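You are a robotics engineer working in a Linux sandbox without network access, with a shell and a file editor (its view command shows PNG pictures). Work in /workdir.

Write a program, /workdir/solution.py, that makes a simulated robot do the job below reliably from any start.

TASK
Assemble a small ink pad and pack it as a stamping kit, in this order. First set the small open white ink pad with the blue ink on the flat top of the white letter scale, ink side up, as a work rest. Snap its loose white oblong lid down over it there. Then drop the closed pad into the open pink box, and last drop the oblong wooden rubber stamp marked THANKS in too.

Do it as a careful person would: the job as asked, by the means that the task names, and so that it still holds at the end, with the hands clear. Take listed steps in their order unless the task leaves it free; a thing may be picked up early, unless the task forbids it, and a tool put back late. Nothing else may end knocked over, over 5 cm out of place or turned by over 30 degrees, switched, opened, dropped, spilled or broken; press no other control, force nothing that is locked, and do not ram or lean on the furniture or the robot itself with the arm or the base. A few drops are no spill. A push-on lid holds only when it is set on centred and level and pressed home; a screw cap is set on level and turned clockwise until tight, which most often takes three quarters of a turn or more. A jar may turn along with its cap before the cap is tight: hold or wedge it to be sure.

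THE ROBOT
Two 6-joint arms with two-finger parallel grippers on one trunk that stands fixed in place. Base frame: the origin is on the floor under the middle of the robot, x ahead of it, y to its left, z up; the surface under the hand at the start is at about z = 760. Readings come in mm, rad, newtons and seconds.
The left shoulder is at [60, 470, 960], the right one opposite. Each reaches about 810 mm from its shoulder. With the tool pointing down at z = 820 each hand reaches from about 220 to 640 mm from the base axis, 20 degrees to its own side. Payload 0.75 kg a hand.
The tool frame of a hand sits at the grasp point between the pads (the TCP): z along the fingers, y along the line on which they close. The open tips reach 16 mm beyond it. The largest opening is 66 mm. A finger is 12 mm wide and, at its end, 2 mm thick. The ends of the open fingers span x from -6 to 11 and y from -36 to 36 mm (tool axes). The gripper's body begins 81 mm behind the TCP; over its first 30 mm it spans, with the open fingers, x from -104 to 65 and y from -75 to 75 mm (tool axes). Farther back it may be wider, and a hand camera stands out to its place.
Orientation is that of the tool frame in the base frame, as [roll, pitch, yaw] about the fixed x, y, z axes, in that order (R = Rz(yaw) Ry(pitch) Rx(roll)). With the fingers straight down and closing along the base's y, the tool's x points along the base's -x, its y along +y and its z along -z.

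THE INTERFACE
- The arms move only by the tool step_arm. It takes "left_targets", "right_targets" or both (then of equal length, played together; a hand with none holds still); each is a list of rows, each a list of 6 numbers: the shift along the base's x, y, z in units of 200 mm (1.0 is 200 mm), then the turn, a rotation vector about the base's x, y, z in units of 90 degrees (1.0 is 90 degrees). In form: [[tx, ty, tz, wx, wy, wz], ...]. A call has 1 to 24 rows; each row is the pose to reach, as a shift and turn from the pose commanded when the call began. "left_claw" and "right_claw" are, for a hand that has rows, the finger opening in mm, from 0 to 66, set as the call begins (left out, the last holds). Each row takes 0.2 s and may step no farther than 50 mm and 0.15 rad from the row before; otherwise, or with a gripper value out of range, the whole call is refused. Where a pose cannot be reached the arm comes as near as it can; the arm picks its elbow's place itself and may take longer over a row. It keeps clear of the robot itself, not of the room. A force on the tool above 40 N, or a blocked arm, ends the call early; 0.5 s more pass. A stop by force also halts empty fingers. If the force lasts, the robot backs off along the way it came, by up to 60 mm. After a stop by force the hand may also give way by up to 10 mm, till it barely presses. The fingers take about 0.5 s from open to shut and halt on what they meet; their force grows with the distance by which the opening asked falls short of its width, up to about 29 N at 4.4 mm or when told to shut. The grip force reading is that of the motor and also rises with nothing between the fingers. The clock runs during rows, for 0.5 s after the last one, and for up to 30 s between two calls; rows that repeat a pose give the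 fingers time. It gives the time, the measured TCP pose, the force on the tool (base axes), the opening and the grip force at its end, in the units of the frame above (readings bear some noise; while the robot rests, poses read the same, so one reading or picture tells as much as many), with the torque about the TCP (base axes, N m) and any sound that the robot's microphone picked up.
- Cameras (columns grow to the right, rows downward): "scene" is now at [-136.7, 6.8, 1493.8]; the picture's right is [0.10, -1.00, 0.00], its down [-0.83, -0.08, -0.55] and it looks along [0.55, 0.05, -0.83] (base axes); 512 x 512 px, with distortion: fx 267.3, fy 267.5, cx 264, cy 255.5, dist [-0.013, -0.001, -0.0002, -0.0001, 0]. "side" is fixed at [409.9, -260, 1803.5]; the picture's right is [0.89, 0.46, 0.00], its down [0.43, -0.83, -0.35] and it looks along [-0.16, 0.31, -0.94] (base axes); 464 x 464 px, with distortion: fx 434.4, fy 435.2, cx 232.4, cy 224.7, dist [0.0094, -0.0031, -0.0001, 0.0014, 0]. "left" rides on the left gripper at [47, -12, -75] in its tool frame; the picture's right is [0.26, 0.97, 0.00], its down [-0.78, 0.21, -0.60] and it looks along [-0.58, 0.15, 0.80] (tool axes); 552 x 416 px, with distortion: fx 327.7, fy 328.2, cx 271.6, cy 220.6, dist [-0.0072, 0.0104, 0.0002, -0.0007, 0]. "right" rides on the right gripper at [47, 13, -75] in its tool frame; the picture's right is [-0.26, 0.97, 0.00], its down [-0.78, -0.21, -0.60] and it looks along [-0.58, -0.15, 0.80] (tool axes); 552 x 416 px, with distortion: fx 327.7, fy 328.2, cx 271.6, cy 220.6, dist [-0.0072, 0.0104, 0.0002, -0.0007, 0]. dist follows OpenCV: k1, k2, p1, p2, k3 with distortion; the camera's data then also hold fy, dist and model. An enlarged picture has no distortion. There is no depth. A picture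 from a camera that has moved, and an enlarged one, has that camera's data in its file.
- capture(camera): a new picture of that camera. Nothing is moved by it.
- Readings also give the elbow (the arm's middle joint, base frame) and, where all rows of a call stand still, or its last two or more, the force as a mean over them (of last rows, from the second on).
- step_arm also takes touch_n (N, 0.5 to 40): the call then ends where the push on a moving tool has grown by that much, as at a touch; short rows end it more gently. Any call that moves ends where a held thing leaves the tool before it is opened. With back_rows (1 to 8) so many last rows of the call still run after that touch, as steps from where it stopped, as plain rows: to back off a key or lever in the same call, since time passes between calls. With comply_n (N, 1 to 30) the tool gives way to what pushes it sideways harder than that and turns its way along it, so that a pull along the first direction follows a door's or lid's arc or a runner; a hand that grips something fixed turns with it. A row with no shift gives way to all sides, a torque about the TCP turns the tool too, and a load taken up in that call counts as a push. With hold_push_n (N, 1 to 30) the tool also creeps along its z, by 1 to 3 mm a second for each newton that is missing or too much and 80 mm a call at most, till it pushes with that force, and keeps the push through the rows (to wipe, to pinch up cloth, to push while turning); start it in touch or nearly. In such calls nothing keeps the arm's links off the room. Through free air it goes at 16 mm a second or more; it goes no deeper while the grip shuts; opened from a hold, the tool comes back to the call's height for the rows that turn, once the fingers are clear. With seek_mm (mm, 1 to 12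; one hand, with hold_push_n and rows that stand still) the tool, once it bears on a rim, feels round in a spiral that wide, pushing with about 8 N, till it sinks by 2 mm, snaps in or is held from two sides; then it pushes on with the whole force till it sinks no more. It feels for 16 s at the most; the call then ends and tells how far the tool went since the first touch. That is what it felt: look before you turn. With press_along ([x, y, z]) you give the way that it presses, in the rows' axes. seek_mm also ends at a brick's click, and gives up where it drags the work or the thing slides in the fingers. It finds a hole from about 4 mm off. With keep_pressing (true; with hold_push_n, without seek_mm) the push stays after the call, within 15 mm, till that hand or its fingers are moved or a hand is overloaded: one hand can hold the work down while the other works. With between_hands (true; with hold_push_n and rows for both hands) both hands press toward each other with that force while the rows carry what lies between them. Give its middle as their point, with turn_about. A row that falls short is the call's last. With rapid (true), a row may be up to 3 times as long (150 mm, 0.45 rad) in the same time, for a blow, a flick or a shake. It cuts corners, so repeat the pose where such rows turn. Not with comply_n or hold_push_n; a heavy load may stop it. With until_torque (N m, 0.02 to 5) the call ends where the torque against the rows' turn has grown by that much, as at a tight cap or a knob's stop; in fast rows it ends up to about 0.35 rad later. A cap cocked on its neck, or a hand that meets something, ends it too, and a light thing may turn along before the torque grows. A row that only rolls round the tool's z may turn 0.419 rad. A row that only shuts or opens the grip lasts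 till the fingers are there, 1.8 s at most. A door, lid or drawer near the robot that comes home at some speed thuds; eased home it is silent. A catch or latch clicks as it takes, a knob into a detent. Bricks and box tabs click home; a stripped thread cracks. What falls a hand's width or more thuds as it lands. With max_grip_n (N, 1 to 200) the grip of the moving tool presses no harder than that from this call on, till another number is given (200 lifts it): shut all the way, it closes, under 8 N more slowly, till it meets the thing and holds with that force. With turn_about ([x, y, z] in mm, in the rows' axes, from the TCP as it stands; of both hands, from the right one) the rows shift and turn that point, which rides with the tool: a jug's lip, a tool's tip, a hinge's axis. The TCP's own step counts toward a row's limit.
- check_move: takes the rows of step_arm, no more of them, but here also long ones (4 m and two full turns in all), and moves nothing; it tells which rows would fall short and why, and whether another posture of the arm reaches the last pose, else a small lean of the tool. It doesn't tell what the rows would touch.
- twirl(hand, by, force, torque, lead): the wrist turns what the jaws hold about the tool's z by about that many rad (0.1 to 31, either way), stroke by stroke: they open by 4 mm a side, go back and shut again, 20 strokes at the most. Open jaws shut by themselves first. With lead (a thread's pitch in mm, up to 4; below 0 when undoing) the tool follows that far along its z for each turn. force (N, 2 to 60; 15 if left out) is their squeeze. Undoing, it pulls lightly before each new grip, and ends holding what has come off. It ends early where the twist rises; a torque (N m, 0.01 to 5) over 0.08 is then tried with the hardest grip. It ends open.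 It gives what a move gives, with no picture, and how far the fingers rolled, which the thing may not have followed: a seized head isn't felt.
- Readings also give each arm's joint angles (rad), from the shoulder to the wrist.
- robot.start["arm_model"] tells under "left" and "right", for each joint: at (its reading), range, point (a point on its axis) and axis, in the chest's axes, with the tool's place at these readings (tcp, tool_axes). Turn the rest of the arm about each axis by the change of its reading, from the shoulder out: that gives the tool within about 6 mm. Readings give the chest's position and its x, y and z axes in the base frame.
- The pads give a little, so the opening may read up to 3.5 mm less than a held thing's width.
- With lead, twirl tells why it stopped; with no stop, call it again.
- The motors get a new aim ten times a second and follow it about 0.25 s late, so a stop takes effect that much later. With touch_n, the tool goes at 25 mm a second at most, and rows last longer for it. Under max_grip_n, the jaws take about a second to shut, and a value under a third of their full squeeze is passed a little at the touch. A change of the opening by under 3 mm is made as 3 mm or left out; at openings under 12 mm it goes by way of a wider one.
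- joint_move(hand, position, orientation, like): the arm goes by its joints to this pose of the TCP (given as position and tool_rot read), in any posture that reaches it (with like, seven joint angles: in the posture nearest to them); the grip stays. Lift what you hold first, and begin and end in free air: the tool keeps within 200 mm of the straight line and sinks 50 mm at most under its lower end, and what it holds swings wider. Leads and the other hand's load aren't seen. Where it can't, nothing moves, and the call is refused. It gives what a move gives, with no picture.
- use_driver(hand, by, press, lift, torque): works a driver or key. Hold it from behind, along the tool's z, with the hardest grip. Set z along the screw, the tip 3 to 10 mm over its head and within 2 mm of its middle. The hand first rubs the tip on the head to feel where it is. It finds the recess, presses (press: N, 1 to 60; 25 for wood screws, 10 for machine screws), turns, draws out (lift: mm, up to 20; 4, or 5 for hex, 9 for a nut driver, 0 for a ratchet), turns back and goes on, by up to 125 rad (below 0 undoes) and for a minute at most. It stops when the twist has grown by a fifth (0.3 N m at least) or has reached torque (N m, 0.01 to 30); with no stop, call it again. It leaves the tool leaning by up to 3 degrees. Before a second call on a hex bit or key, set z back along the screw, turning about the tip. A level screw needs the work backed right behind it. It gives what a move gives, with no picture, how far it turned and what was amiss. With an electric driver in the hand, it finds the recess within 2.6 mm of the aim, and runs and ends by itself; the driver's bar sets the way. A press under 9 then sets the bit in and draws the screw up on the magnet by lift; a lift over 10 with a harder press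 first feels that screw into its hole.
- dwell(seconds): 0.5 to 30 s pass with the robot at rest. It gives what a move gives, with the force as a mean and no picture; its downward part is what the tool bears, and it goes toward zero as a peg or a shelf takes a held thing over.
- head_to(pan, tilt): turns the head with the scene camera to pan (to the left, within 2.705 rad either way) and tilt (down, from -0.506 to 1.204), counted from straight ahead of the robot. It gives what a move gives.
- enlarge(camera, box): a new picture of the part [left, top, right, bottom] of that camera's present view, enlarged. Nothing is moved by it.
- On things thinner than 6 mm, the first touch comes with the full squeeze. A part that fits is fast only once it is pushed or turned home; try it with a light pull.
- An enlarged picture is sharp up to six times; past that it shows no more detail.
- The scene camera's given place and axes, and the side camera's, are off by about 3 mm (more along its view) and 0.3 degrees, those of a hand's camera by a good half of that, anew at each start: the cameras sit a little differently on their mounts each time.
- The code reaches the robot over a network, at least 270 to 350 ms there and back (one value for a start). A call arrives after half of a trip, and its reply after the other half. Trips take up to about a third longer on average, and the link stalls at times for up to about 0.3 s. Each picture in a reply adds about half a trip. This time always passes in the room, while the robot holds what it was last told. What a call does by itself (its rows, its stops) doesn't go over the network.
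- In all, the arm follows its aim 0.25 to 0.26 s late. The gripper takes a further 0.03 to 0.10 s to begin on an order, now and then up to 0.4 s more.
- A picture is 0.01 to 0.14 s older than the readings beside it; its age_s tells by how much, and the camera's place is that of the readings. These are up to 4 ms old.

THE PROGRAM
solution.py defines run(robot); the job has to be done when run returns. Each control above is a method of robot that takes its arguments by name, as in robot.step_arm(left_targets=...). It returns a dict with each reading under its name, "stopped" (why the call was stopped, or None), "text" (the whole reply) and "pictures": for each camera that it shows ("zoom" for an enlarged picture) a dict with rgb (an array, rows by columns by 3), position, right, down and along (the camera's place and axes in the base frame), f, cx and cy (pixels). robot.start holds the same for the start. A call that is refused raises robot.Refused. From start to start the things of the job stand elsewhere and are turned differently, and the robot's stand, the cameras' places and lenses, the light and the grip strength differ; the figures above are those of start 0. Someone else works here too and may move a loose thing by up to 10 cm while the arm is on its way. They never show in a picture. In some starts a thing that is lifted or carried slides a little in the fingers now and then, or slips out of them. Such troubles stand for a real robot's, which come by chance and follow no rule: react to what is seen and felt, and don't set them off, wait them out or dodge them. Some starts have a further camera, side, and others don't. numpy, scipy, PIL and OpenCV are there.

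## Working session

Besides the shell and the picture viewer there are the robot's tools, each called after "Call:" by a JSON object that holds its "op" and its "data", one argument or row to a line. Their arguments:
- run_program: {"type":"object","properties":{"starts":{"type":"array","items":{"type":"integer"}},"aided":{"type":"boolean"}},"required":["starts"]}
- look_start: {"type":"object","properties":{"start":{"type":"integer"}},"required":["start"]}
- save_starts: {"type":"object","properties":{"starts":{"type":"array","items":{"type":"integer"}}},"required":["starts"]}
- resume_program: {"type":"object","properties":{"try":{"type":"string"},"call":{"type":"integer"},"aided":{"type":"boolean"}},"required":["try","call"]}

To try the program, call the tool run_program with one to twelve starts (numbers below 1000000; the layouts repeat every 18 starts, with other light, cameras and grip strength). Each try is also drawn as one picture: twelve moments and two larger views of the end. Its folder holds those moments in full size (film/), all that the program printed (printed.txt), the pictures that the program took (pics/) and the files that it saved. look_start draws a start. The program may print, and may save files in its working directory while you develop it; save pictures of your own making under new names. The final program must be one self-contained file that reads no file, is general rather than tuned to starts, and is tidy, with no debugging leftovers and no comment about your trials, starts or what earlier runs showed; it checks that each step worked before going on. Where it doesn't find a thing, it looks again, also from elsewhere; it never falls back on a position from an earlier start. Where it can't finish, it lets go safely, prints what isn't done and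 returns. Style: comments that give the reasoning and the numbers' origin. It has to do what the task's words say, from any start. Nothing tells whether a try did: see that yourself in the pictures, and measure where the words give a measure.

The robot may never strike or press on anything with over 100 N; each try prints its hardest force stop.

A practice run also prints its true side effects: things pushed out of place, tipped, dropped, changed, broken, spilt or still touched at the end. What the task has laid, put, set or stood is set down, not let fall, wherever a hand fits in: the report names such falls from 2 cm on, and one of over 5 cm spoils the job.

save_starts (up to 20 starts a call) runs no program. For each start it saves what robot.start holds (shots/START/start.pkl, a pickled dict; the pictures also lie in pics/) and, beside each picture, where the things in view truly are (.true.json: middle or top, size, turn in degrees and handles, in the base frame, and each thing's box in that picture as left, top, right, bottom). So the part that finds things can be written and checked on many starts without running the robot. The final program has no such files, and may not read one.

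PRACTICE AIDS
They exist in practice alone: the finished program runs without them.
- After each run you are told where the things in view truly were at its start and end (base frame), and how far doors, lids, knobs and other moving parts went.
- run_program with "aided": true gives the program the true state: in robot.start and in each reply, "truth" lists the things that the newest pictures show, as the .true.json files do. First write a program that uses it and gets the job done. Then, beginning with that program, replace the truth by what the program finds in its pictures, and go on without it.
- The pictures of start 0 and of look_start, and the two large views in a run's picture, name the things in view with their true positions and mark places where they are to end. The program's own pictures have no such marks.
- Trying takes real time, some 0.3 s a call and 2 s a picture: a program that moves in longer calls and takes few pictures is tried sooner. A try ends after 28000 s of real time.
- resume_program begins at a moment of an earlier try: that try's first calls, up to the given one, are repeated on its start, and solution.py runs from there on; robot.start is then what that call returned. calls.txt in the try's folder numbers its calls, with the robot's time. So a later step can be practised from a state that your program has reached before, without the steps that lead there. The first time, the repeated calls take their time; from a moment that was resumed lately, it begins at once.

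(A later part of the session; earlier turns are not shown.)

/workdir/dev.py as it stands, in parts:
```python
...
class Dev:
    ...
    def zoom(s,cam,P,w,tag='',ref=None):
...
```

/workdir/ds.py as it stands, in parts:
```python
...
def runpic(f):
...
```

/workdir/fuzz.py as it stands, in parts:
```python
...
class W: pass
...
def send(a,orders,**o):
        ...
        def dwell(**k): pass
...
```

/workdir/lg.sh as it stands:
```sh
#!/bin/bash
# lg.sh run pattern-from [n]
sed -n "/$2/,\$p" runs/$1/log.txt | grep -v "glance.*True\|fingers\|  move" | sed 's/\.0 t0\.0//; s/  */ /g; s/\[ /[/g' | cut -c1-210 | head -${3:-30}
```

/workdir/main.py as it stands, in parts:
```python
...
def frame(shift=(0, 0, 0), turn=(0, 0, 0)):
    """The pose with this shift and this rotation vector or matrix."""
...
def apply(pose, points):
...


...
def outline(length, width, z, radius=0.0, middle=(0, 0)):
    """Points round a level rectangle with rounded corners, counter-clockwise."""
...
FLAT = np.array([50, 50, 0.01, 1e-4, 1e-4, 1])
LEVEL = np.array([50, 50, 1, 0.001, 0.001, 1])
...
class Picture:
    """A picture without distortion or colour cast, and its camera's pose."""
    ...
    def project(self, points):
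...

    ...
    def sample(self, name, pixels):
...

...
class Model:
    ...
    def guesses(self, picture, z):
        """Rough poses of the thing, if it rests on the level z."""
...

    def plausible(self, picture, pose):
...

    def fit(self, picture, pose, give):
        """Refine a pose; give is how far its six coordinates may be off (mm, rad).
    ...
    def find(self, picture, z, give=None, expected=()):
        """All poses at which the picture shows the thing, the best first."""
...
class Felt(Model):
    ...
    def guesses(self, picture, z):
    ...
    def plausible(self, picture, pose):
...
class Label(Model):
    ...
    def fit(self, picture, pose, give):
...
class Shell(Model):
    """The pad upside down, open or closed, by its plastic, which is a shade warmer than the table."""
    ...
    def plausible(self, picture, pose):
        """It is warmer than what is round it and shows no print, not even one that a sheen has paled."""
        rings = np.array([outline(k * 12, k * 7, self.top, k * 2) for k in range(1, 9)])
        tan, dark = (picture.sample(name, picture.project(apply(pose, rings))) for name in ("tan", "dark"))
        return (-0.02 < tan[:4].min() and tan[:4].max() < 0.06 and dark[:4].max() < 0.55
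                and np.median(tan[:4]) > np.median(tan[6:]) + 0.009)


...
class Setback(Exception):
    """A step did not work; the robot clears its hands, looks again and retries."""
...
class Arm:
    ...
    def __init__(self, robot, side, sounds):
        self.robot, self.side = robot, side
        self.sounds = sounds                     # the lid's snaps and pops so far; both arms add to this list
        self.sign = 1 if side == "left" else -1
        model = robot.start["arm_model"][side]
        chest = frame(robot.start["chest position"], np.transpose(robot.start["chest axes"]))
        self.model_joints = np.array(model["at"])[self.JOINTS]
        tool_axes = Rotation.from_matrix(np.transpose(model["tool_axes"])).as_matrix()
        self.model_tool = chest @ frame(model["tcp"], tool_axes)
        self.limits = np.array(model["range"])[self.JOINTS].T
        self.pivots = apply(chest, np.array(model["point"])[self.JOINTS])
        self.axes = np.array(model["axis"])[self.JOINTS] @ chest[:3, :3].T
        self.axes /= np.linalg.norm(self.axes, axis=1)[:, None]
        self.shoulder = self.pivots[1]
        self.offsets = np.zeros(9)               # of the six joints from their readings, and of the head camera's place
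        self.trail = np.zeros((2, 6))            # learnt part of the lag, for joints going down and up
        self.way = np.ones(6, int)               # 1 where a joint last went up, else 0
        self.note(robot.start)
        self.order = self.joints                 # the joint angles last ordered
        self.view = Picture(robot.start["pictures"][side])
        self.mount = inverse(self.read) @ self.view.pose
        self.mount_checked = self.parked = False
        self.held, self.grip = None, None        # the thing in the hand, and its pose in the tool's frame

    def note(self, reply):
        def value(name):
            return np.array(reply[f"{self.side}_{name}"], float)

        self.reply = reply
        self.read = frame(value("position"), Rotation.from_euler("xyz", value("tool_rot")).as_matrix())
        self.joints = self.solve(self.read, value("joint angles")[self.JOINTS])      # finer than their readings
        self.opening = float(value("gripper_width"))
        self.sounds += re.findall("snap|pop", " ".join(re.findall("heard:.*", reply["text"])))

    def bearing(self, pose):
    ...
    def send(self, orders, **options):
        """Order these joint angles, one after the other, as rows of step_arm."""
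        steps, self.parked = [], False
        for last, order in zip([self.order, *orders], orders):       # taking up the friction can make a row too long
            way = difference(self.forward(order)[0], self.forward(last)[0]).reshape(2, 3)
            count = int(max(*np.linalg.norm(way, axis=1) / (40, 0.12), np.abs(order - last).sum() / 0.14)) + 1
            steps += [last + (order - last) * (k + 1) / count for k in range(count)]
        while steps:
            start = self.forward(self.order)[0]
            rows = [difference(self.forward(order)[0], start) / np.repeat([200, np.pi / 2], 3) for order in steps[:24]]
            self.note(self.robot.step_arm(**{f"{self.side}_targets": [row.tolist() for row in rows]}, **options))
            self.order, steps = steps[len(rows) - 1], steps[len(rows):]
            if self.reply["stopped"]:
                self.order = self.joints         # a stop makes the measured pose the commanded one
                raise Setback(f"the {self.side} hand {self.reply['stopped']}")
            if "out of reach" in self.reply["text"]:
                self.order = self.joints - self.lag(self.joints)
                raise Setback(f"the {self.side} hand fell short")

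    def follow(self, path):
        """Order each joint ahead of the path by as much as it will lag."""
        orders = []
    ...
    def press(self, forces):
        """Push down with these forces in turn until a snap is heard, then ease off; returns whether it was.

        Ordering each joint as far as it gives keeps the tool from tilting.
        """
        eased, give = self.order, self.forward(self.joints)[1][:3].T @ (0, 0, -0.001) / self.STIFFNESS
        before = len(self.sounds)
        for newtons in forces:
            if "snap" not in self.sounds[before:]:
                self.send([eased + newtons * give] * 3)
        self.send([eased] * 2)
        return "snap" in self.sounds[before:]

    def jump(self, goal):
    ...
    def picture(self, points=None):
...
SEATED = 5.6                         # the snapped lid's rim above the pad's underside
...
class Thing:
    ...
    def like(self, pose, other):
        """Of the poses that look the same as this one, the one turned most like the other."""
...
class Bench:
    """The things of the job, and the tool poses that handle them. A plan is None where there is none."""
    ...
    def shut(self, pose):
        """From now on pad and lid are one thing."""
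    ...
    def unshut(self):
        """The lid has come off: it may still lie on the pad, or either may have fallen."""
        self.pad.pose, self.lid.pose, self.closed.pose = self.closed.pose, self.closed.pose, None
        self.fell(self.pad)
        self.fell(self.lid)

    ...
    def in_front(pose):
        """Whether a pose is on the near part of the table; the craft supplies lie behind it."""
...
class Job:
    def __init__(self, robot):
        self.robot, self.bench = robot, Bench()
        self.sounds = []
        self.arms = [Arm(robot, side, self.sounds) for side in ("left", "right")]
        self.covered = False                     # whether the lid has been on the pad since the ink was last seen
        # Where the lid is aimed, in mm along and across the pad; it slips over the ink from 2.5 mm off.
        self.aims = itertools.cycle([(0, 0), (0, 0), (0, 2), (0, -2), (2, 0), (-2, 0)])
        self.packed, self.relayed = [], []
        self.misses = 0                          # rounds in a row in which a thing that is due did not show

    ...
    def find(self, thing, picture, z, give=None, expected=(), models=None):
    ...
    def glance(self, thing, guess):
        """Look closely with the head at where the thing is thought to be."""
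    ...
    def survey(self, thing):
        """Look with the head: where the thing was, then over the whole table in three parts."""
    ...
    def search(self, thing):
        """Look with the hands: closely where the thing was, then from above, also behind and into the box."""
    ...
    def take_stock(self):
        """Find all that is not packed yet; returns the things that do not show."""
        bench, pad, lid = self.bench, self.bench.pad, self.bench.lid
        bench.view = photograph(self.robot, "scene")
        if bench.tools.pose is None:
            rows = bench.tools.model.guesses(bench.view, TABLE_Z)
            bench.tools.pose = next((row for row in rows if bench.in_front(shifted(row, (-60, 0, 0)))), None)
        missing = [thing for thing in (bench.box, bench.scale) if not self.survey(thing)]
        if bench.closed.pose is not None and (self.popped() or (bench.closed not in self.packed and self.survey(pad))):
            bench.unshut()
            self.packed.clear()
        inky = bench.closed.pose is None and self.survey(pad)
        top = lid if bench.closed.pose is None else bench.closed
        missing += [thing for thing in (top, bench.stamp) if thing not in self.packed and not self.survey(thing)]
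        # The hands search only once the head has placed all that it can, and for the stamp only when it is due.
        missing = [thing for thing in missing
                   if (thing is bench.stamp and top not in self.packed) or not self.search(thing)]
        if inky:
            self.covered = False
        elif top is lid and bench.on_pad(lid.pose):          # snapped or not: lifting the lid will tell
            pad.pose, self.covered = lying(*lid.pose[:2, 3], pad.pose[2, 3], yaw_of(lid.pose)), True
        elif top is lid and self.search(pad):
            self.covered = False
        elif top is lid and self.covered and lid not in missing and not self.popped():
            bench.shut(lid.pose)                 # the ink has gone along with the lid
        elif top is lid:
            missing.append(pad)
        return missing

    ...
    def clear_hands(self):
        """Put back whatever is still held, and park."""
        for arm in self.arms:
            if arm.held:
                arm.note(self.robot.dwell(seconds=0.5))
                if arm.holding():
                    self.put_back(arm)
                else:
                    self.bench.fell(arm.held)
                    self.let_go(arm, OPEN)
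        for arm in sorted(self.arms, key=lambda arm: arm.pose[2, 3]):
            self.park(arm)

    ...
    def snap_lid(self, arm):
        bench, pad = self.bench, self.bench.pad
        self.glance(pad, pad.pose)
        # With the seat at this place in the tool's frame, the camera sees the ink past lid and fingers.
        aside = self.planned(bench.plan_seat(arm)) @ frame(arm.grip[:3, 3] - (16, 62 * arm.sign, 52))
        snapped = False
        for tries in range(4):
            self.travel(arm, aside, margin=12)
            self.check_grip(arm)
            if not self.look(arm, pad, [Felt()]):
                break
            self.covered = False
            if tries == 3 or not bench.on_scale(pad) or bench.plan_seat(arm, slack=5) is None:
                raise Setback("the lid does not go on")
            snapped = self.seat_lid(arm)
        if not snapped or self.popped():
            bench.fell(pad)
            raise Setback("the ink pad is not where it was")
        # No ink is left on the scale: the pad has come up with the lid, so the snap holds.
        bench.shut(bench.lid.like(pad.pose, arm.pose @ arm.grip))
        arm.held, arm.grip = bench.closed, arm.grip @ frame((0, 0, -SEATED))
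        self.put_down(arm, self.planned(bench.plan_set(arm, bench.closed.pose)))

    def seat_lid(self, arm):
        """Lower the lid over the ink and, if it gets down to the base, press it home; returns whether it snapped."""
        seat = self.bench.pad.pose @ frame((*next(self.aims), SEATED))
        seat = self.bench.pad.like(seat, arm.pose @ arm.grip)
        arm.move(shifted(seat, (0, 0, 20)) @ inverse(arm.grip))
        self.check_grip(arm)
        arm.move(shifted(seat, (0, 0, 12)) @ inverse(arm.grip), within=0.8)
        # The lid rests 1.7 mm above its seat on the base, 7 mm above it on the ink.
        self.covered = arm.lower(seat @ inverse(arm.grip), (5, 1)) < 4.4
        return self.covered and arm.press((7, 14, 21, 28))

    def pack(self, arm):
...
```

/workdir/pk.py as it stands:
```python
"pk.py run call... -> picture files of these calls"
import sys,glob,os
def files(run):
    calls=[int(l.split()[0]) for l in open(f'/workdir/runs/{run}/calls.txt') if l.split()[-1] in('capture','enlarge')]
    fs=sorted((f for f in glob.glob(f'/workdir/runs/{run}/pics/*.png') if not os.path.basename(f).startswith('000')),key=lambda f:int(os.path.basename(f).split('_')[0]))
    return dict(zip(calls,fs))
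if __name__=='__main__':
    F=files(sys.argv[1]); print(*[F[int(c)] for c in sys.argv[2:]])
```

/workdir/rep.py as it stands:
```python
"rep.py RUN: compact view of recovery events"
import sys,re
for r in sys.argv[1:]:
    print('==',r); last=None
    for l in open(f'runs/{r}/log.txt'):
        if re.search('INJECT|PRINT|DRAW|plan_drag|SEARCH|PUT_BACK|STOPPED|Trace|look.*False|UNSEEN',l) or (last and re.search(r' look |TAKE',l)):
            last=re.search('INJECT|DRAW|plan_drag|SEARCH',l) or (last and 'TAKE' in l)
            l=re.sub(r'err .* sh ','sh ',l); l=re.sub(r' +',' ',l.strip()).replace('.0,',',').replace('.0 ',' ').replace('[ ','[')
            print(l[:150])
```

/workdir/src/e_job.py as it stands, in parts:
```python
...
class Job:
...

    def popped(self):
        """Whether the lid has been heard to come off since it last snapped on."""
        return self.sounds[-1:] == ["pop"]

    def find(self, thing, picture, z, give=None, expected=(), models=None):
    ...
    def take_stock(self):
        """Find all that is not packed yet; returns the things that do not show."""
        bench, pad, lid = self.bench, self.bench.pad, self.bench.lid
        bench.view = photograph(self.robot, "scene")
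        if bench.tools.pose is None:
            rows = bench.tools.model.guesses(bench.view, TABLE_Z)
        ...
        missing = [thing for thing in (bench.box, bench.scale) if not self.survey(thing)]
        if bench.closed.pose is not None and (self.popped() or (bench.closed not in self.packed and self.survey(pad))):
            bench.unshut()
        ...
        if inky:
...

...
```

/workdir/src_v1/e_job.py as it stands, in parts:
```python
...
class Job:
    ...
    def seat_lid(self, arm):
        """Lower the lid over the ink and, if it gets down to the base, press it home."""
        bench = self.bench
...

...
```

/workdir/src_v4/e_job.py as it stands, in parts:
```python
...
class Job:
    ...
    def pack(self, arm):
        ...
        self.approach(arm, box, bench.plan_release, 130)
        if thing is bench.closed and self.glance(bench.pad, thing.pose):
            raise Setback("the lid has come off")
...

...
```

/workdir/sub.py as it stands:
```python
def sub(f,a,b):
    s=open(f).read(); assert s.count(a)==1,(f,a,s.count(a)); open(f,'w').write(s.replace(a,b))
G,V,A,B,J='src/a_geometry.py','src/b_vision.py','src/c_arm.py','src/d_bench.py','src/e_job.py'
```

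```bash
cd /workdir; python3 rep.py 039_start12 039_start155 039_start157; for s in 155 158; do grep "look closed pad" runs/039_start$s/log.txt | tail -1 | sed 's/err.*sh//' ; done; ./lg.sh 039_start157 "SNAP_LID" 32
```

```text
== 039_start12
[109 217s] look ink pad False 2 [396.4 112.8 778. ] y-46.8 t0 sh [0, 0.0] TRUE [354, 67.0] z811 y43 t0
[126 244s] INJECTED HARD GRIP
[126 244s] TAKE left closed pad
[130 262s] look closed pad True 1 [397.8 113.2 778. ] y-46.4 t0 sh [1, 1.0] TRUE [393, 119.0] z784 y-136 t0
[155 311s] INJECTED HARD GRIP
[155 311s] TAKE right closed pad
[161 333s] look closed pad True 1 [321.6 -20.9 760. ] y-0.3 t0 sh [1, 1.0] TRUE [318, -14.0] z766 y-90 t0
[216 446s] PRINT Done.
== 039_start155
[103 184s] look ink pad False 2 [386.8 171.6 778. ] y-42.2 t0 sh [0, 0.0] TRUE [355, 114.0] z811 y49 t1
[159 303s] STOPPED stopped in row 7 (right hand): the held thing left the tool; the commanded pose is now the measured one
[159 303s] PRINT Setback: the right hand stopped in row 7 (right hand): the held thing left the tool; the commanded pose is now the measured one
[239 485s] PRINT Done.
== 039_start157
[100 183s] look ink pad False 2 [387.5 166.3 778. ] y-43.5 t0 sh [0, 0.0] TRUE [359, 120.0] z804 y47 t0
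[100 183s] PRINT Setback: the ink pad is not where it was
[101 187s] PUT_BACK left
[122 231s] look ink pad False 2 [410.2 282.3 778. ] y-57.7 t0 sh [0.94, 0.94] TRUE [443, 306.0] z760 y71 t0
[122 231s] PRINT Setback: the ink pad is not where it was
[141 271s] look ink pad False 2 [410.2 282.3 778. ] y-57.7 t0 sh [0.93, 0.55] TRUE [443, 306.0] z760 y71 t0
[188 387s] SEARCH ink pad False [410.2 282.3 778. ] y-57.7 t0 TRUE [443, 306.0] z760 y71 t0
[188 387s] PRINT Setback: not to be seen: ink pad
[204 411s] look ink pad False 2 [410.2 282.3 778. ] y-57.7 t0 sh [0.91, 0.91] TRUE [443, 306.0] z760 y71 t0
[248 521s] SEARCH ink pad False [410.2 282.3 778. ] y-57.7 t0 TRUE [443, 306.0] z760 y71 t0
[248 521s] PRINT Setback: not to be seen: ink pad
[255 524s] DRAW_OUT ink pad
[260 538s] look ink pad False 2 [421.4 286.1 760. ] y-54.9 t0 sh [0.78, 0.58] TRUE [443, 306.0] z760 y71 t0
[260 538s] PRINT Setback: the ink pad is not where it was
[296 600s] DRAW_OUT ink pad
[301 615s] look ink pad False 2 [442.5 352.8 760. ] y-53.8 t0 sh [0.98, 0.94] TRUE [465, 372.0] z760 y71 t0
[301 615s] PRINT Setback: the ink pad is not where it was
[346 698s] look ink pad False 2 [457.9 361.3 760. ] y-20 t0 sh [0.6, 0.56] TRUE [451, 309.0] z760 y71 t0
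[389 795s] SEARCH ink pad False [457.9 361.3 760. ] y-20 t0 TRUE [451, 309.0] z760 y71 t0
[389 795s] TAKE left closed pad
[394 807s] look closed pad True 1 [442.5 299.5 760. ] y-20.2 t0 sh [1, 1.0] TRUE [451, 309.0] z766 y-110 t0
[456 942s] PRINT Done.
[201 394s]  look closed pad True 1 [381.6 -69.8 764. ] y-153.0 t0.0  [1.0, 1.0] TRUE [379.0, -72.0] z770.0 y117.0 t0
[149 290s]  look closed pad True 2 [368.1 -20.  764. ] y-103.7 t0.0  [0.94, 0.94] TRUE [369.0, -21.0] z770.0 y166.0 t0
[84 161s] SNAP_LID left
[87 166s] grip lid [-0.1 -0.2 -1. ][0.1 -0.3 0. ] [4.1 -0.1 18.4] sh [1.0, 1.0] [351.8 113.5 817.9] y-43.8 t0.0 TRUE [364.0, 120.0] z819.0 y-134.0 t0
[88 166s] look ink pad True 1 [387.5 166.3 778. ] y-43.5 t0.0 err [-6.8 -14.1 1. ][-1.2 -2.1 -0.9] new [5.6 -1.5 2.2][-0.2 0. -0. ] j5 1.10 sh [1.0, 1.0] TRUE [394.0, 174.0] z778.0 y47.0 t0
[88 166s] SEAT_LID left
[90 171s] grip lid [-0. -0. 0.1][0. -0. -0.] [4. -0.1 18.4] sh [1.0, 1.0] [387.3 168.2 803.5] y-43.6 t0.2 TRUE [392.0, 177.0] z802.0 y-133.0 t0
[96 180s] ! heard: snap
[96 180s] lower 2 [1.9 -2.9 8.1][-0.5 -0.7 -0.2] F [1. -0. 14.]
[98 183s] grip lid [-0. -0.1 5.7][0.5 0.5 0.3] [4. -0.2 24.2] sh [1.0, 1.0] [352.7 113.2 810.9] y-43.7 t0.4 TRUE [359.0, 121.0] z809.0 y-133.0 t0
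[100 183s] look ink pad False 2 [387.5 166.3 778. ] y-43.5 t0.0 err [-6.8 -14. 1. ][-1.2 -2. -0.9] new [0. 0. 0.][-0. 0. 0.] j5 1.07 sh [0.0, 0.0] TRUE [359.0, 120.0] z804.0 y47.0 t0
[100 183s] PRINT Setback: the ink pad is not where it was
[101 187s] PUT_BACK left
[101 187s] PUT_DOWN left 
[104 193s] grip lid [0.1 0. -0.1][-0.1 0.2 -0.1] [4.1 -0.2 24. ] sh [1.0, 1.0] [436.8 297. 778.3] y-19.7 t0.3 TRUE [439.0, 307.0] z776.0 y-109.0 t1
[106 198s] lower 2 [2.1 -0.9 8.3][-0.2 -0.6 0. ] F [-6. 2. 20.]
[110 211s] WORK
[116 211s] TAKE left ink pad
[122 231s] look ink pad False 2 [410.2 282.3 778. ] y-57.7 t0.0 err [-2.8 -13.6 -2.3][-0.3 -2.8 -1.5] new [0. 0. 0.][0. -0. -0.] j5 1.94 sh [0.94, 0.94] TRUE [443.0, 306.0] z760.0 y71.0 t0
[122 231s] PRINT Setback: the ink pad is not where it was
[126 248s] WORK
[130 248s] glance ink pad False Shell [410.2 282.3 778. ] y-57.7 t0.0 TRUE [443.0, 306.0] z760.0 y71.0 t0
[141 271s] look ink pad False 2 [410.2 282.3 778. ] y-57.7 t0.0 err [-5.6 -5.7 -3.1][1.6 -0.3 -0.3] new [0. 0. 0.][-0. -0. -0.] j5 0.56 sh [0.93, 0.55] TRUE [443.0, 306.0] z760.0 y71.0 t0
[188 387s] SEARCH ink pad False [410.2 282.3 778. ] y-57.7 t0.0 TRUE [443.0, 306.0] z760.0 y71.0 t0
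[188 387s] PRINT Setback: not to be seen: ink pad
[189 390s] WORK
[193 390s] glance ink pad False Shell [410.2 282.3 778. ] y-57.7 t0.0 TRUE [443.0, 306.0] z760.0 y71.0 t0
[204 411s] look ink pad False 2 [410.2 282.3 778. ] y-57.7 t0.0 err [-2.8 -13.6 -2.4][-0.3 -2.8 -1.5] new [0. 0. 0.][-0. -0. -0.] j5 1.94 sh [0.91, 0.91] TRUE [443.0, 306.0] z760.0 y71.0 t0
[248 521s] SEARCH ink pad False [410.2 282.3 778. ] y-57.7 t0.0 TRUE [443.0, 306.0] z760.0 y71.0 t0
[248 521s] PRINT Setback: not to be seen: ink pad
[249 524s] WORK
[255 524s] DRAW_OUT ink pad
[260 538s] look ink pad False 2 [421.4 286.1 760. ] y-54.9 t0.0 err [-1.3 -12.7 0.3][-0.3 -2.3 -1. ] new [0. 0. 0.][0. 0. 0.] j5 1.02 sh [0.78, 0.58] TRUE [443.0, 306.0] z760.0 y71.0 t0
[260 538s] PRINT Setback: the ink pad is not where it was
```

```bash
cd /workdir && sed -n '/^\[110 /,/^\[116 /p' runs/039_start157/log.txt | cut -c1-170; grep -h "glance ink pad True Shell" runs/039_start157/log.txt | cut -c1-140; python3 sheet.py pics/a.png 4 0.6 $(python3 pk.py 039_start157 $(grep -h "glance ink pad True Shell" runs/039_start157/log.txt | sed 's/^\[\([0-9]*\).*/\1/'))
```

```text
[110 211s] WORK
[112 211s]  glance box True Carton [317.4 -70.3 760. ] y-19.6 t0.0 TRUE [321.0, -65.0] z760.0 y161.0 t0
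[113 211s]  glance scale True Panel [366.3 163.2 760. ] y-0.4 t0.0 TRUE [370.0, 170.0] z760.0 y-90.0 t0
[114 211s]  glance ink pad True Shell [410.2 282.3 778. ] y-57.7 t0.0 TRUE [443.0, 306.0] z760.0 y71.0 t0
[115 211s]  glance lid True Label [440.6 298.9 760. ] y-19.6 t0.0 TRUE [443.0, 306.0] z766.0 y-109.0 t0
[116 211s]  glance stamp True Block [ 465.6 -233.7  760. ] y-18.0 t0.0 TRUE [474.0, -232.0] z760.0 y163.0 t0
[114 211s]  glance ink pad True Shell [410.2 282.3 778. ] y-57.7 t0.0 TRUE [443.0, 306.0] z760.0 y71.0 t0
[253 524s]  glance ink pad True Shell [421.4 286.1 760. ] y-54.9 t0.0 TRUE [443.0, 306.0] z760.0 y71.0 t0
[294 600s]  glance ink pad True Shell [442.5 352.8 760. ] y-53.8 t0.0 TRUE [465.0, 372.0] z760.0 y71.0 t0
```

View /workdir/pics/a.png

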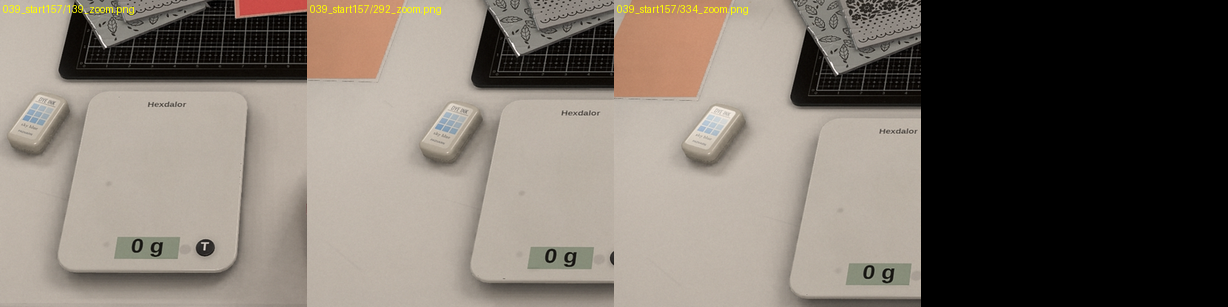

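```bash
cd /workdir && head -c 1500 t17.py; echo; echo ----; head -c 1800 t18.py; echo ----; head -c 1200 t16.py; echo ----; cat fuzz.py | head -80
```

```text
import ds,glob,sys; from main import *
m=Shell(7,11.5); out=[]
for f in sys.argv[1:]:
    p=Picture(ds.runpic(f)); G=list(m.guesses(p,760)); print(f[-22:],len(G))
    for g in G:
        q,s=m.fit(p,g,FLAT); pts=apply(q,np.vstack([outline(k*12,k*6,m.top,k*2) for k in (1,2,3,4)])); px=p.project(pts)
        if Bench.in_front(q): print('  ',q[:2,3].round(),round(yaw_of(q)/DEG),round(s,2),m.plausible(p,q),{n:np.round([p.sample(n,px).min(),p.sample(n,px).max()],3).tolist() for n in('dark','tan','rose')})
    out.append(cv2.resize(np.hstack([np.clip(128+p.maps['tan']*2500,0,255),np.clip(128-p.maps['dark']*300,0,255)]).astype(np.uint8),(800,400)))
cv2.imwrite('pics/a.png',np.vstack(out))

----
import ds,pk,sys; from main import *
np.set_printoptions(precision=2,suppress=True,linewidth=200)
F=pk.files('037_start131'); m=Block(); E=lying(253.2,-240.1,760,8.5*DEG)
for c in (161,162,175,176,189,190,203,204,217,218):
    p=Picture(ds.runpic(F[c])); G=list(m.guesses(p,760))
    a=[m.fit(p,g,FREE) for g in G]; b=[m.fit(p,shifted(E,(x,y,0)),FREE) for x in(0,-12,12) for y in (0,-12,12)]
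    q,s=max(a+b,key=lambda f:f[1])
    print(c,'guesses',len(G),np.array(sorted(s for _,s in a)[-1:]),'grid',np.array([s for _,s in b]),difference(q,E)[:3],round(tilt_of(q)/DEG),m.plausible(p,q))
----
"which of the lid's two models answers, on upright and flipped lids"
from t15 import *
C=[c for c in cases('036_start117',200) if c[4][4]>90][:40] if sys.argv[1]=='0' else []
for r in sorted(glob.glob('runs/02[12378]_*'))[int(sys.argv[1])::2]: C+=list(cases(r[5:],200))[:int(sys.argv[2])]
up,dn=Label(12),Label(0.5,True); R={}; M=[]
for r,n,kind,f,(x,y,z,yaw,t) in C:
    p=Picture(ds.runpic(f)); give=FLAT if kind=='glance' else FREE
    if t>90 and kind=='grip': continue
    fits=[up.fit(p,g,give) for g in up.guesses(p,z)]; fits=[q for q,s in fits if s>=.6]
    old=[q for q in fits if up.match(p,q,1)[0]>.62]; new=[q for q in fits if up.plausible(p,q)]
    if old and t<90: M.append((round(max(up.match(p,q,1)[0]-up.best_way(p,q@np.diag([1,-1,1,1]))[0] for q in old),3),r,n))
    ans='up' if new else 'down' if dn.find(p,z,give) else 'none'
    R.setdefault(('flipped' if t>90 else 'upright',kind,bool(old),ans),[]).append((r[4:],n))
for k,v in sorted(R.items()): print(k,len(v),v[:3] if len(v)<6 else '')
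print(sorted(M)[:6])
----
"offline logic test: ideal arms and eyes that fail at random. usage: fuzz.py first count rate"
import sys,copy,traceback,time,collections; sys.path.insert(0,'/workdir')
import main,lib0
from main import *
first,count,RATE=int(sys.argv[1]),int(sys.argv[2]),float(sys.argv[3]); VERB=len(sys.argv)>4
class W: pass
def chance(p): return W.rng.random()<p*RATE
def drop(n,pose):
    p=levelled(pose); z=760
    for b,h,s in(('scale',18,(110,85)),('box',4,(65,65))):
        if np.all(np.abs(apply(inverse(W.P[b]),p[:3,3])[:2])<s): z=760+h
    if n=='lid' and not W.snap and apart(p,W.P['pad'])<20: z=W.P['pad'][2,3]+7
    if n=='lid' and W.snap: z+=SEATED
    p[2,3]=z; put(n,p)
def put(n,p):
    W.P[n]=p
    if W.snap and n=='lid': W.P['pad']=p@frame((0,0,-SEATED))
def ev(*a): W.ev.append(' '.join(map(str,a)))
def send(a,orders,**o):
    a.parked=False; stop=None; h=W.hand[a.side]
    if len(orders)>3:
        if h and chance(.04): stop='slip'
        elif chance(.005): stop='force'
        if stop: orders=orders[:W.rng.integers(1,len(orders))]
        if not h and chance(.02):
            n=W.rng.choice(['pad','lid','stamp','box']); n='lid' if n=='pad' and W.snap else n
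            p=shifted(W.P[n],(*W.rng.uniform(-60,60,2),0))@lying(0,0,0,W.rng.normal(0,.3))
            inbox=apart(W.P[n],W.P['box'])<70 and n!='box'
            others=[m for m in W.P if m!=n and not(W.snap and m=='pad')]
            if not inbox and not any(x and x[0]==n for x in W.hand.values()) and 260<p[0,3]<500 and (n!='box' or all(apart(W.P[m],W.P['box'])>70 for m in others)) and all(apart(p,W.P[m])>(n=='box')*70+{'box':125,'scale':150}.get(m,75) for m in others):
                (put if n=='box' else drop)(n,p); ev('moved',n)
    a.order=orders[-1]; pressing=len(orders)<=3 and sys._getframe(1).f_code.co_name=='press'
    if sys._getframe(1).f_code.co_name=='follow': a.joints=a.order+a.lag(a.order)-a.trail[a.way,np.arange(6)]
    before=a.read; a.read=a.forward(a.joints)[0]
    if sys._getframe(2).f_code.co_name=='draw_out' and a.opening==NARROW and len(orders)>10:
        for n in('lid','pad','stamp'):
            if apart(W.P[n],before)<15: drop(n,shifted(W.P[n],difference(a.read,before)[:3])); ev('dragged',n); break
    a.reply={'text':'','stopped':stop}
    if h:
        if len(orders)>3 and chance(.03): W.hand[a.side]=h=(h[0],frame((0,0,2))@h[1]); ev('slide')
        put(h[0],a.read@h[1])
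    if pressing and h and h[0]=='lid' and not W.snap and apart(W.P['lid'],W.P['pad'])<4 and not chance(.3):
        W.snap=True; put('lid',W.P['lid']); ev('snap')
        if not chance(.02): a.sounds.append('snap')
    claw=o.get(a.side+'_claw')
    if stop=='slip' or (claw and h):
        drop(h[0],shifted(W.P[h[0]],(*W.rng.normal(0,5 if stop else .1,2),0))); W.hand[a.side]=None; a.opening=claw or 0.
        if stop and W.snap and h[0]=='lid' and chance(.3) and apart(W.P['lid'],W.P['box'])>150: W.snap=False; drop('pad',W.P['pad']); drop('lid',shifted(W.P['lid'],(0,60,0))); ev('popped'); a.sounds.append('pop')
    elif claw: a.opening=claw
    elif claw==0:
        a.opening=0.
        for n in('lid','pad','stamp'):
            if apart(W.P[n],a.read)<25 and not(n=='pad' and W.snap) and not chance(.05): W.hand[a.side]=(n,inverse(a.read)@W.P[n]); a.opening=33. if n=='stamp' else 37.; break
    if stop: ev(stop); raise Setback(stop)
def jump(a,goal): a.joints=a.order=a.posture(goal); a.read=a.forward(a.joints)[0]; a.parked=True
def photo(robot,camera,view=None,points=None):
    p=copy.copy(W.pic); p.cam=camera; p.pts=points; return p
def find(m,pic,z,give=None,expected=()):
    if m.upside_down: return []
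    n={Felt:'pad',Label:'lid',Block:'stamp',Tumbled:'stamp',Carton:'box',Rim:'box',Panel:'scale'}.get(type(m))
    if n is None or chance(.08): return []
    p=W.P[n]
    if n=='pad' and apart(p,W.P['lid'])<20 and W.P['lid'][2,3]-p[2,3]<15: return []
    if pic.pts is not None and np.any(np.abs(p[:2,3]-pic.pts[:,:2].mean(0))>np.ptp(pic.pts[:,:2],axis=0)/2+30): return []
    if pic.cam=='scene' and n!='box' and apart(p,W.P['box'])<70: return []
    if pic.cam!='scene' and apart(p,pic.pose)>200: return []
    if n=='lid': p=p@frame((0,0,12-m.height))
    return [p]
def bare(s,p):
    c=W.P['scale'][0,3]; return p[:,0].min()>c-150 and p[:,0].max()<c+135 and not np.any(np.all(np.abs(apply(inverse(W.P['scale']),p)[:,:2]-(-92,0))<(20,85),axis=1))
Arm.send,Arm.jump,main.photograph,Model.find,Picture.bare=send,jump,photo,find,bare
_note=Arm.note; Arm.note=lambda a,r: r and _note(a,r)
def attempt(j,action):
    try: action()
    except Setback as e: ev('SB',e); return False
    except Exception: W.bugs+=1; print(traceback.format_exc()[-900:]); return False
    return True
_fetch=Job.fetch
def fetch(j,t,*a):
    if VERB: print('  fetch',t.name,'cov',j.covered,'snap',W.snap,{k:(*v[:3,3].round().astype(int).tolist(),round(yaw_of(v)/DEG)) for k,v in W.P.items() if k!='stamp'},W.ev[-1:]); W.n=getattr(W,'n',0)+1; W.n>int(sys.argv[4]) and sys.exit()
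```

```bash
cd /workdir && cat t15.py | head -30; grep -l "Shell" runs/*/log.txt; grep -h "True Shell" runs/*/log.txt | wc -l
```

```text
"upright against mirrored label: scores"
import sys,pk,ds,re,glob,numpy as np,pickle,os
from main import *
np.set_printoptions(precision=2,suppress=True,linewidth=200)
def cases(r,most):
    F=pk.files(r); t=open(f'runs/{r}/log.txt').read(); n=0
    for m in re.finditer(r'\[(\d+) \d+s\]  (glance|look|grip) lid (.*)',t):
        tr=re.search(r'TRUE \[([-\d.]+), ([-\d.]+)\] z([\d.]+) y([-\d.]+) t(\d+)',m[3])
        if tr and int(m[1]) in F and (int(tr[5])<8 or int(tr[5])>172):
            n+=1
            if n<=most: yield r,int(m[1]),m[2],F[int(m[1])],[float(x) for x in tr.groups()]
if __name__=='__main__':
    C=[c for c in cases('036_start117',200) if c[4][4]>90][:int(sys.argv[1])]
    for r in sorted(glob.glob('runs/02[2378]_*')): C+=list(cases(r[5:],200))[:int(sys.argv[2])]
    up,dn=Label(12),Label(0.5); dn.print=dn.print[::-1].copy()
    R={}
    for r,n,kind,f,(x,y,z,yaw,t) in C:
        p=Picture(ds.runpic(f)); give=FLAT if kind=='glance' else FREE; zz=z if t<90 else z-0
        s=[]
        for m in (up,dn):
            fits=[m.fit(p,g,give) for g in m.guesses(p,zz)]
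            s.append(max([(m.match(p,q,1)[0],sh) for q,sh in fits if sh>0.4],default=(0,0)))
        R.setdefault((t>90,kind),[]).append([*s[0],*s[1],s[0][0]-s[1][0]])
    for k,v in sorted(R.items()):
        v=np.array(v); print('flipped' if k[0] else 'upright',k[1],len(v)); print(np.percentile(v,[0,10,50,90,100],axis=0))
runs/039_start157/log.txt
3
```

```bash
cd /workdir && export OMP_NUM_THREADS=1 && cat > t19.py <<'E'
"Shell: hits on flipped pads, false hits elsewhere"
import sys,pk,ds,re,glob,numpy as np
from main import *
def cases(r):
    F=pk.files(r); t=open(f'runs/{r}/log.txt').read()
    for m in re.finditer(r'\[(\d+) \d+s\]  (glance|look|grip) (lid|ink pad|closed pad) (.*)',t):
        tr=re.search(r'TRUE \[([-\d.]+), ([-\d.]+)\] z([\d.]+) y([-\d.]+) t(\d+)',m[4])
        if tr and int(m[1]) in F: yield r,int(m[1]),m[2],m[3],F[int(m[1])],[float(x) for x in tr.groups()]
runs=[r[5:] for r in sorted(glob.glob('runs/02[2-8]_*')+glob.glob('runs/03[6-9]_*'))]
C=[c for r in runs for c in cases(r)]
flippy={c[0] for c in C if c[5][4]>150}
pos=[c for c in C if c[5][4]>170 and c[3]!='lid' and c[2]!='grip']
neg=[c for c in C if c[0] not in flippy and c[2]=='glance' and c[3]!='ink pad'][::3]+[c for c in C if c[0]=='039_start157' and c[2]!='grip']
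def dense(m,p,q):
    px=p.project(apply(q,np.array([(x,y,m.top) for x in np.arange(-27,28,3) for y in np.arange(-12,13,3)]))); 
    return p.sample('tan',px).min(),p.sample('tan',px).max(),p.sample('dark',px).max(),p.sample('dark',px).std()
for name,S in (('pos',pos),('neg',neg)):
    R=[]
    for r,n,kind,th,f,(x,y,z,yaw,t) in S:
        p=Picture(ds.runpic(f)); m=Shell(2.5,16) if th=='closed pad' and name=='pos' else Shell(7,11.5)
        for zz in ([760 if z<775 else 778] if name=='pos' else [760,778]):
            q=[q for q in m.find(p,zz,FLAT if kind=='glance' else LEVEL) if Bench.in_front(q)]
            if q: R.append((r[4:],n,kind,round(np.hypot(q[0][0,3]-x,q[0][1,3]-y)),*np.round(dense(m,p,q[0]),3).tolist()))
    print(name,len(S),len(R))
    for x in R[:24]: print('  ',*x)
E
time python3 t19.py
```

```text
Traceback (most recent call last):
  File "/workdir/t19.py", line 10, in <module>
    C=[c for r in runs for c in cases(r)]
                                ~~~~~^^^
  File "/workdir/t19.py", line 5, in cases
    F=pk.files(r); t=open(f'runs/{r}/log.txt').read()
                     ~~~~^^^^^^^^^^^^^^^^^^^^^
FileNotFoundError: [Errno 2] No such file or directory: 'runs/025_start74/log.txt'

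real	0m0.563s
user	0m0.411s
sys	0m0.056s
```

```bash
cd /workdir && export OMP_NUM_THREADS=1 && sed -i "s#^runs=.*#runs=[r.split('/')[1] for r in sorted(glob.glob('runs/02[2-8]_*/log.txt')+glob.glob('runs/03[6-9]_*/log.txt'))]#" t19.py && time python3 t19.py
```

```text
pos 4 3
   start133 56 look 5 -0.01600000075995922 0.023000000044703484 0.0729999989271164 0.0729999989271164
   start133 61 look 13 -0.01600000075995922 0.02500000037252903 0.14399999380111694 0.07699999958276749
   start133 64 look 11 -0.01600000075995922 0.03799999877810478 0.47999998927116394 0.17499999701976776
neg 84 19
   start157 197 glance 43 -0.164000004529953 0.0430000014603138 0.5220000147819519 0.17599999904632568
   start157 295 glance 45 -0.11999999731779099 0.04100000113248825 0.46299999952316284 0.18299999833106995
   start157 114 glance 24 -0.16899999976158142 0.03999999910593033 0.5099999904632568 0.18199999630451202
   start157 114 glance 40 -0.16699999570846558 0.03799999877810478 0.5019999742507935 0.18199999630451202
   start157 115 glance 43 -0.164000004529953 0.041999999433755875 0.5170000195503235 0.17599999904632568
   start157 130 glance 40 -0.16899999976158142 0.04100000113248825 0.5180000066757202 0.17800000309944153
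   start157 134 glance 42 -0.16500000655651093 0.041999999433755875 0.5230000019073486 0.1770000010728836
   start157 193 glance 41 -0.1679999977350235 0.04100000113248825 0.5149999856948853 0.17800000309944153
   start157 197 glance 43 -0.164000004529953 0.0430000014603138 0.5220000147819519 0.17599999904632568
   start157 253 glance 29 -0.14900000393390656 0.04100000113248825 0.5180000066757202 0.1770000010728836
   start157 253 glance 41 -0.16300000250339508 0.03999999910593033 0.5130000114440918 0.17900000512599945
   start157 254 glance 41 -0.16500000655651093 0.041999999433755875 0.5329999923706055 0.17499999701976776
   start157 267 glance 40 -0.16500000655651093 0.039000000804662704 0.5220000147819519 0.1770000010728836
   start157 271 glance 44 -0.16300000250339508 0.041999999433755875 0.5289999842643738 0.17499999701976776
   start157 294 glance 30 -0.11699999868869781 0.04100000113248825 0.49399998784065247 0.18199999630451202
   start157 295 glance 45 -0.11999999731779099 0.04100000113248825 0.46299999952316284 0.18299999833106995
   start157 308 glance 46 -0.11999999731779099 0.03999999910593033 0.48399999737739563 0.18299999833106995
   start157 312 glance 29 -0.12200000137090683 0.0430000014603138 0.4950000047683716 0.18299999833106995
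   start157 312 glance 43 -0.12099999934434891 0.0430000014603138 0.5 0.18700000643730164
real	0m18.793s
user	0m18.675s
sys	0m0.292s
```

```bash
cd /workdir && export OMP_NUM_THREADS=1 && python3 - <<'E'
from sub import *
sub(V,'''        rings = np.array([outline(k * 12, k * 7, self.top, k * 2) for k in range(1, 9)])
        tan, dark = (picture.sample(name, picture.project(apply(pose, rings))) for name in ("tan", "dark"))
        return (-0.02 < tan[:4].min() and tan[:4].max() < 0.06 and dark[:4].max() < 0.55
                and np.median(tan[:4]) > np.median(tan[6:]) + 0.009)
''','''        top = picture.project(apply(pose, list(itertools.product(range(-24, 25, 3), range(-12, 13, 3), [self.top]))))
        beside = picture.project(apply(pose, [outline(k * 12, k * 7, self.top, k * 2) for k in (7, 8)]))
        tan = picture.sample("tan", top)
        return (-0.025 < tan.min() and tan.max() < 0.06 and picture.sample("dark", top).max() < 0.55
                and np.median(tan) > np.median(picture.sample("tan", beside)) + 0.009)
''')
sub(A,'''        """Push down with these forces in turn until a snap is heard, then ease off; returns whether it was.
''','''        """Push down with these forces in turn until a snap has been heard, then ease off.
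''')
sub(A,'''        before = len(self.sounds)
        for newtons in forces:
            if "snap" not in self.sounds[before:]:
                self.send([eased + newtons * give] * 3)
        self.send([eased] * 2)
        return "snap" in self.sounds[before:]
''','''        for newtons in forces:
            if self.sounds[-1:] != ["snap"]:
                self.send([eased + newtons * give] * 3)
        self.send([eased] * 2)
''')
sub(A,"# the lid's snaps and pops so far; both arms add to this list","# the lid's snaps and pops; both arms add to this list")
sub(J,'''    def popped(self):
        """Whether the lid has been heard to come off since it last snapped on."""
        return self.sounds[-1:] == ["pop"]
''','''    def heard(self, sound):
        """Whether this was the lid's last sound: it goes on with a snap and comes off with a pop."""
        return self.sounds[-1:] == [sound]
''')
s=open(J).read().replace('self.popped()','self.heard("pop")'); open(J,'w').write(s)
E
grep -n 'heard(' src/e_job.py; sed -n '/def snap_lid/,/def pack/p' src/e_job.py | wc -l; grep -n "popped\|press" wrap.py fuzz.py | cut -c1-160; sed -n 80,140p fuzz.py
```

```text
21:    def heard(self, sound):
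84:        if bench.closed.pose is not None and (self.heard("pop") or (bench.closed not in self.packed and self.survey(pad))):
99:        elif top is lid and self.covered and lid not in missing and not self.heard("pop"):
344:        if not snapped or self.heard("pop"):
366:        if thing is bench.closed and (self.heard("pop") or self.glance(bench.pad, thing.pose)):
383:        bench, shut = self.bench, self.bench.closed.pose is not None and not self.heard("pop")
35
wrap.py:5:np.set_printoptions(linewidth=250,suppress=True,precision=1)
wrap.py:35:hook(Arm,'press',lambda s,r,b,n,*f: log('  press',n-1,D(difference(s.pose,b)),'F',F(s)),lambda s,*f:s.pose)
wrap.py:88:        hard=t is j.bench.closed and 'pop' in todo and not j.popped()
wrap.py:93:            if j.popped(): todo.remove('pop')
fuzz.py:32:    a.order=orders[-1]; pressing=len(orders)<=3 and sys._getframe(1).f_code.co_name=='press'
fuzz.py:42:    if pressing and h and h[0]=='lid' and not W.snap and apart(W.P['lid'],W.P['pad'])<4 and not chance(.3):
fuzz.py:48:        if stop and W.snap and h[0]=='lid' and chance(.3) and apart(W.P['lid'],W.P['box'])>150: W.snap=False; drop('pad',W.P['pad']); drop('lid',shif
    if VERB: print('  fetch',t.name,'cov',j.covered,'snap',W.snap,{k:(*v[:3,3].round().astype(int).tolist(),round(yaw_of(v)/DEG)) for k,v in W.P.items() if k!='stamp'},W.ev[-1:]); W.n=getattr(W,'n',0)+1; W.n>int(sys.argv[4]) and sys.exit()
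    return _fetch(j,t,*a)
Job.fetch=fetch
Job.attempt=attempt; main.print=lambda *a: ev(*a)
for seed in range(first,first+count):
    W.rng=np.random.default_rng(seed); s=seed%18; T=lib0.truth(s); W.ev=[]; W.snap=False; W.bugs=0; W.hand={'left':None,'right':None}
    W.P={k:lying(*T[n]['centre'][:2],760,(T[n]['yaw']+o)*DEG) for k,n,o in(('pad','blue dye ink pad',90),('lid','blue dye pad lid',90),('stamp','wooden stamp',0),('box','gift box',0),('scale','letter scale',90))}
    class R:
        start=lib0.start(s)
        def head_to(**k): pass
        def dwell(**k): pass
    W.pic=Picture(R.start['pictures']['scene']); t=time.time(); main.run(R)
    ok=W.snap and all(apart(W.P[n],W.P['box'])<60 and W.P[n][2,3]<775 for n in('lid','stamp'))
    print(seed,'ok' if ok else 'FAIL',W.ev[-1][:8],'bugs',W.bugs,len(W.ev),f'{time.time()-t:.0f}s','' if ok and not VERB else ' | '.join(e[:42] for e in W.ev)[:900],flush=True)
```

```bash
cd /workdir && export OMP_NUM_THREADS=1 && python3 - <<'E'
from sub import *
sub(A,'''        self.sounds += re.findall("snap|pop", " ".join(re.findall("heard:.*", reply["text"])))
''','''        self.noises = re.findall("snap|pop", " ".join(re.findall("heard:.*", reply["text"])))
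        self.sounds += self.noises
''')
sub(A,'''                raise Setback(f"the {self.side} hand fell short")
''','''                raise Setback(f"the {self.side} hand fell short")
            if self.noises[-1:] == ["pop"]:
                raise Setback("the lid has popped off")
''')
sub(B,'''        self.pad.pose, self.lid.pose, self.closed.pose = self.closed.pose, self.closed.pose, None
        self.fell''','''        if self.closed.pose is not None:
            self.pad.pose, self.lid.pose, self.closed.pose = self.closed.pose, self.closed.pose, None
        self.fell''')
sub(J,'''        return self.sounds[-1:] == [sound]
''','''        return self.sounds[-1:] == [sound]

    def note_open(self):
        """The pad has been seen without its lid, whatever was tried or heard before."""
        self.covered = False
        self.sounds.clear()

    def note_snap(self, arm):
        """Once it has snapped, the lid in the hand carries the pad."""
        bench = self.bench
        if arm.held is bench.lid and self.heard("snap"):
            bench.shut(bench.lid.like(bench.pad.pose, arm.pose @ arm.grip))
            arm.held, arm.grip = bench.closed, arm.grip @ frame((0, 0, -SEATED))
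''')
sub(J,'''        if bench.closed.pose is not None and (self.heard("pop") or (bench.closed not in self.packed and self.survey(pad))):
''','''        if self.heard("pop") or (bench.closed.pose is not None and not self.packed and self.survey(pad)):
''')
sub(J,'''        if inky:
            self.covered = False
''','''        if inky:
            self.note_open()
''')
sub(J,'''        elif top is lid and self.search(pad):
            self.covered = False
''','''        elif top is lid and self.search(pad):
            self.note_open()
''')
sub(J,'''                arm.note(self.robot.dwell(seconds=0.5))
''','''                arm.note(self.robot.dwell(seconds=0.5))
                self.note_snap(arm)
''')
sub(J,'''        snapped = False
        for tries''','''        for tries''')
sub(J,'''                break
            self.covered = False
''','''                break
            self.note_open()
''')
sub(J,'''            snapped = self.seat_lid(arm)
        if not snapped or self.heard("pop"):
''','''            self.seat_lid(arm)
        if not self.heard("snap"):
''')
sub(J,'''        bench.shut(bench.lid.like(pad.pose, arm.pose @ arm.grip))
        arm.held, arm.grip = bench.closed, arm.grip @ frame((0, 0, -SEATED))
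        self.put_down''','''        self.note_snap(arm)
        self.put_down''')
sub(J,'''press it home; returns whether it snapped."""''','''press it home."""''')
sub(J,'''        return self.covered and arm.press((7, 14, 21, 28))
''','''        if self.covered:
            arm.press((7, 14, 21, 28))
''')
sub(J,'''and (self.heard("pop") or self.glance(bench.pad, thing.pose)):''','''and self.glance(bench.pad, thing.pose):''')
E
sed -i 's/j.popped()/j.heard("pop")/g' wrap.py; python3 build.py; awk 'length>120' main.py; grep -n "self.packed" src/e_job.py; python3 t19.py; python3 - <<'E'
import ds; from main import *
p=Picture(ds.runpic('runs/030_start200/pics/248_zoom.png')); print([q[:2,3].round() for q in Shell(7,11.5).find(p,760,FLAT)])
E
```

```text
16:        self.packed, self.relayed = [], []
96:        if self.heard("pop") or (bench.closed.pose is not None and not self.packed and self.survey(pad)):
98:            self.packed.clear()
101:        missing += [thing for thing in (top, bench.stamp) if thing not in self.packed and not self.survey(thing)]
104:                   if (thing is bench.stamp and top not in self.packed) or not self.search(thing)]
392:            self.packed.append(thing)
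399:                 ("drop the closed pad into the box", bench.closed in self.packed,
401:                 ("drop the stamp into the box", bench.stamp in self.packed,
408:        self.packed += [thing for thing in (bench.closed, bench.stamp)
409:                        if thing not in self.packed and bench.in_box(thing)]
pos 4 4
   start133 47 glance 5 -0.01899999938905239 0.02800000086426735 0.11500000208616257 0.0729999989271164
   start133 56 look 5 -0.01600000075995922 0.023000000044703484 0.0729999989271164 0.0729999989271164
   start133 61 look 13 -0.01600000075995922 0.02500000037252903 0.14399999380111694 0.07699999958276749
   start133 64 look 11 -0.01600000075995922 0.03799999877810478 0.47999998927116394 0.17499999701976776
neg 84 0
[]
```

```bash
cd /workdir && export OMP_NUM_THREADS=1 && cat src_v5/*.py > old5.py && cat > t20.py <<'E'
import ds,glob,old5,main,sys,collections
for r in sys.argv[1:]:
    C=collections.Counter()
    for f in sorted(glob.glob(f'runs/{r}/pics/*zoom.png')):
        d=ds.runpic(f); p=main.Picture(d)
        for a in((7,11.5),(2.5,16)):
            m=main.Shell(*a); fits=[m.fit(p,g,main.FLAT) for g in m.guesses(p,760)]; fits=[q for q,s in fits if s>=m.enough and main.Bench.in_front(q)]
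            o=[q for q in fits if old5.Shell(*a).plausible(p,q)]; n=[q for q in fits if m.plausible(p,q)]
            if o or n: C[(bool(o),bool(n),*((o or n)[0][:2,3]//40*40).astype(int).tolist())]+=1
    print(r,dict(C))
E
ls -d runs/028_* runs/027_*; (python3 t20.py 036_start115 030_start200 $(ls -d runs/028_* | cut -d/ -f2) > o1.txt &  python3 fuzz.py 0 10 1 > o2.txt; wait); cat o1.txt; cut -c1-300 o2.txt
```

```text
runs/027_start91
runs/027_start92
runs/027_start95
runs/028_start113
runs/028_start90
runs/028_start93
runs/028_start96
036_start115 {(True, True, 400, 80): 1}
030_start200 {(True, True, 280, -80): 5, (True, True, 240, -80): 1}
028_start113 {(True, True, 240, -80): 9, (True, False, 440, 280): 1}
028_start90 {(True, False, 200, 120): 1}
028_start93 {}
028_start96 {(True, True, 320, 40): 109, (True, True, 320, 0): 17}
0 ok Done. bugs 0 3 11s 
1 ok Done. bugs 0 2 18s 
2 ok Done. bugs 0 4 17s 
3 ok Done. bugs 0 6 16s 
4 ok Done. bugs 0 2 21s 
5 ok Done. bugs 0 9 15s 
6 ok Done. bugs 0 2 13s 
7 ok Done. bugs 0 2 6s 
8 ok Done. bugs 0 6 12s 
9 ok Done. bugs 0 4 14s 
```

```bash
cd /workdir && rm -f flips.json
```

```text
(no output)
```

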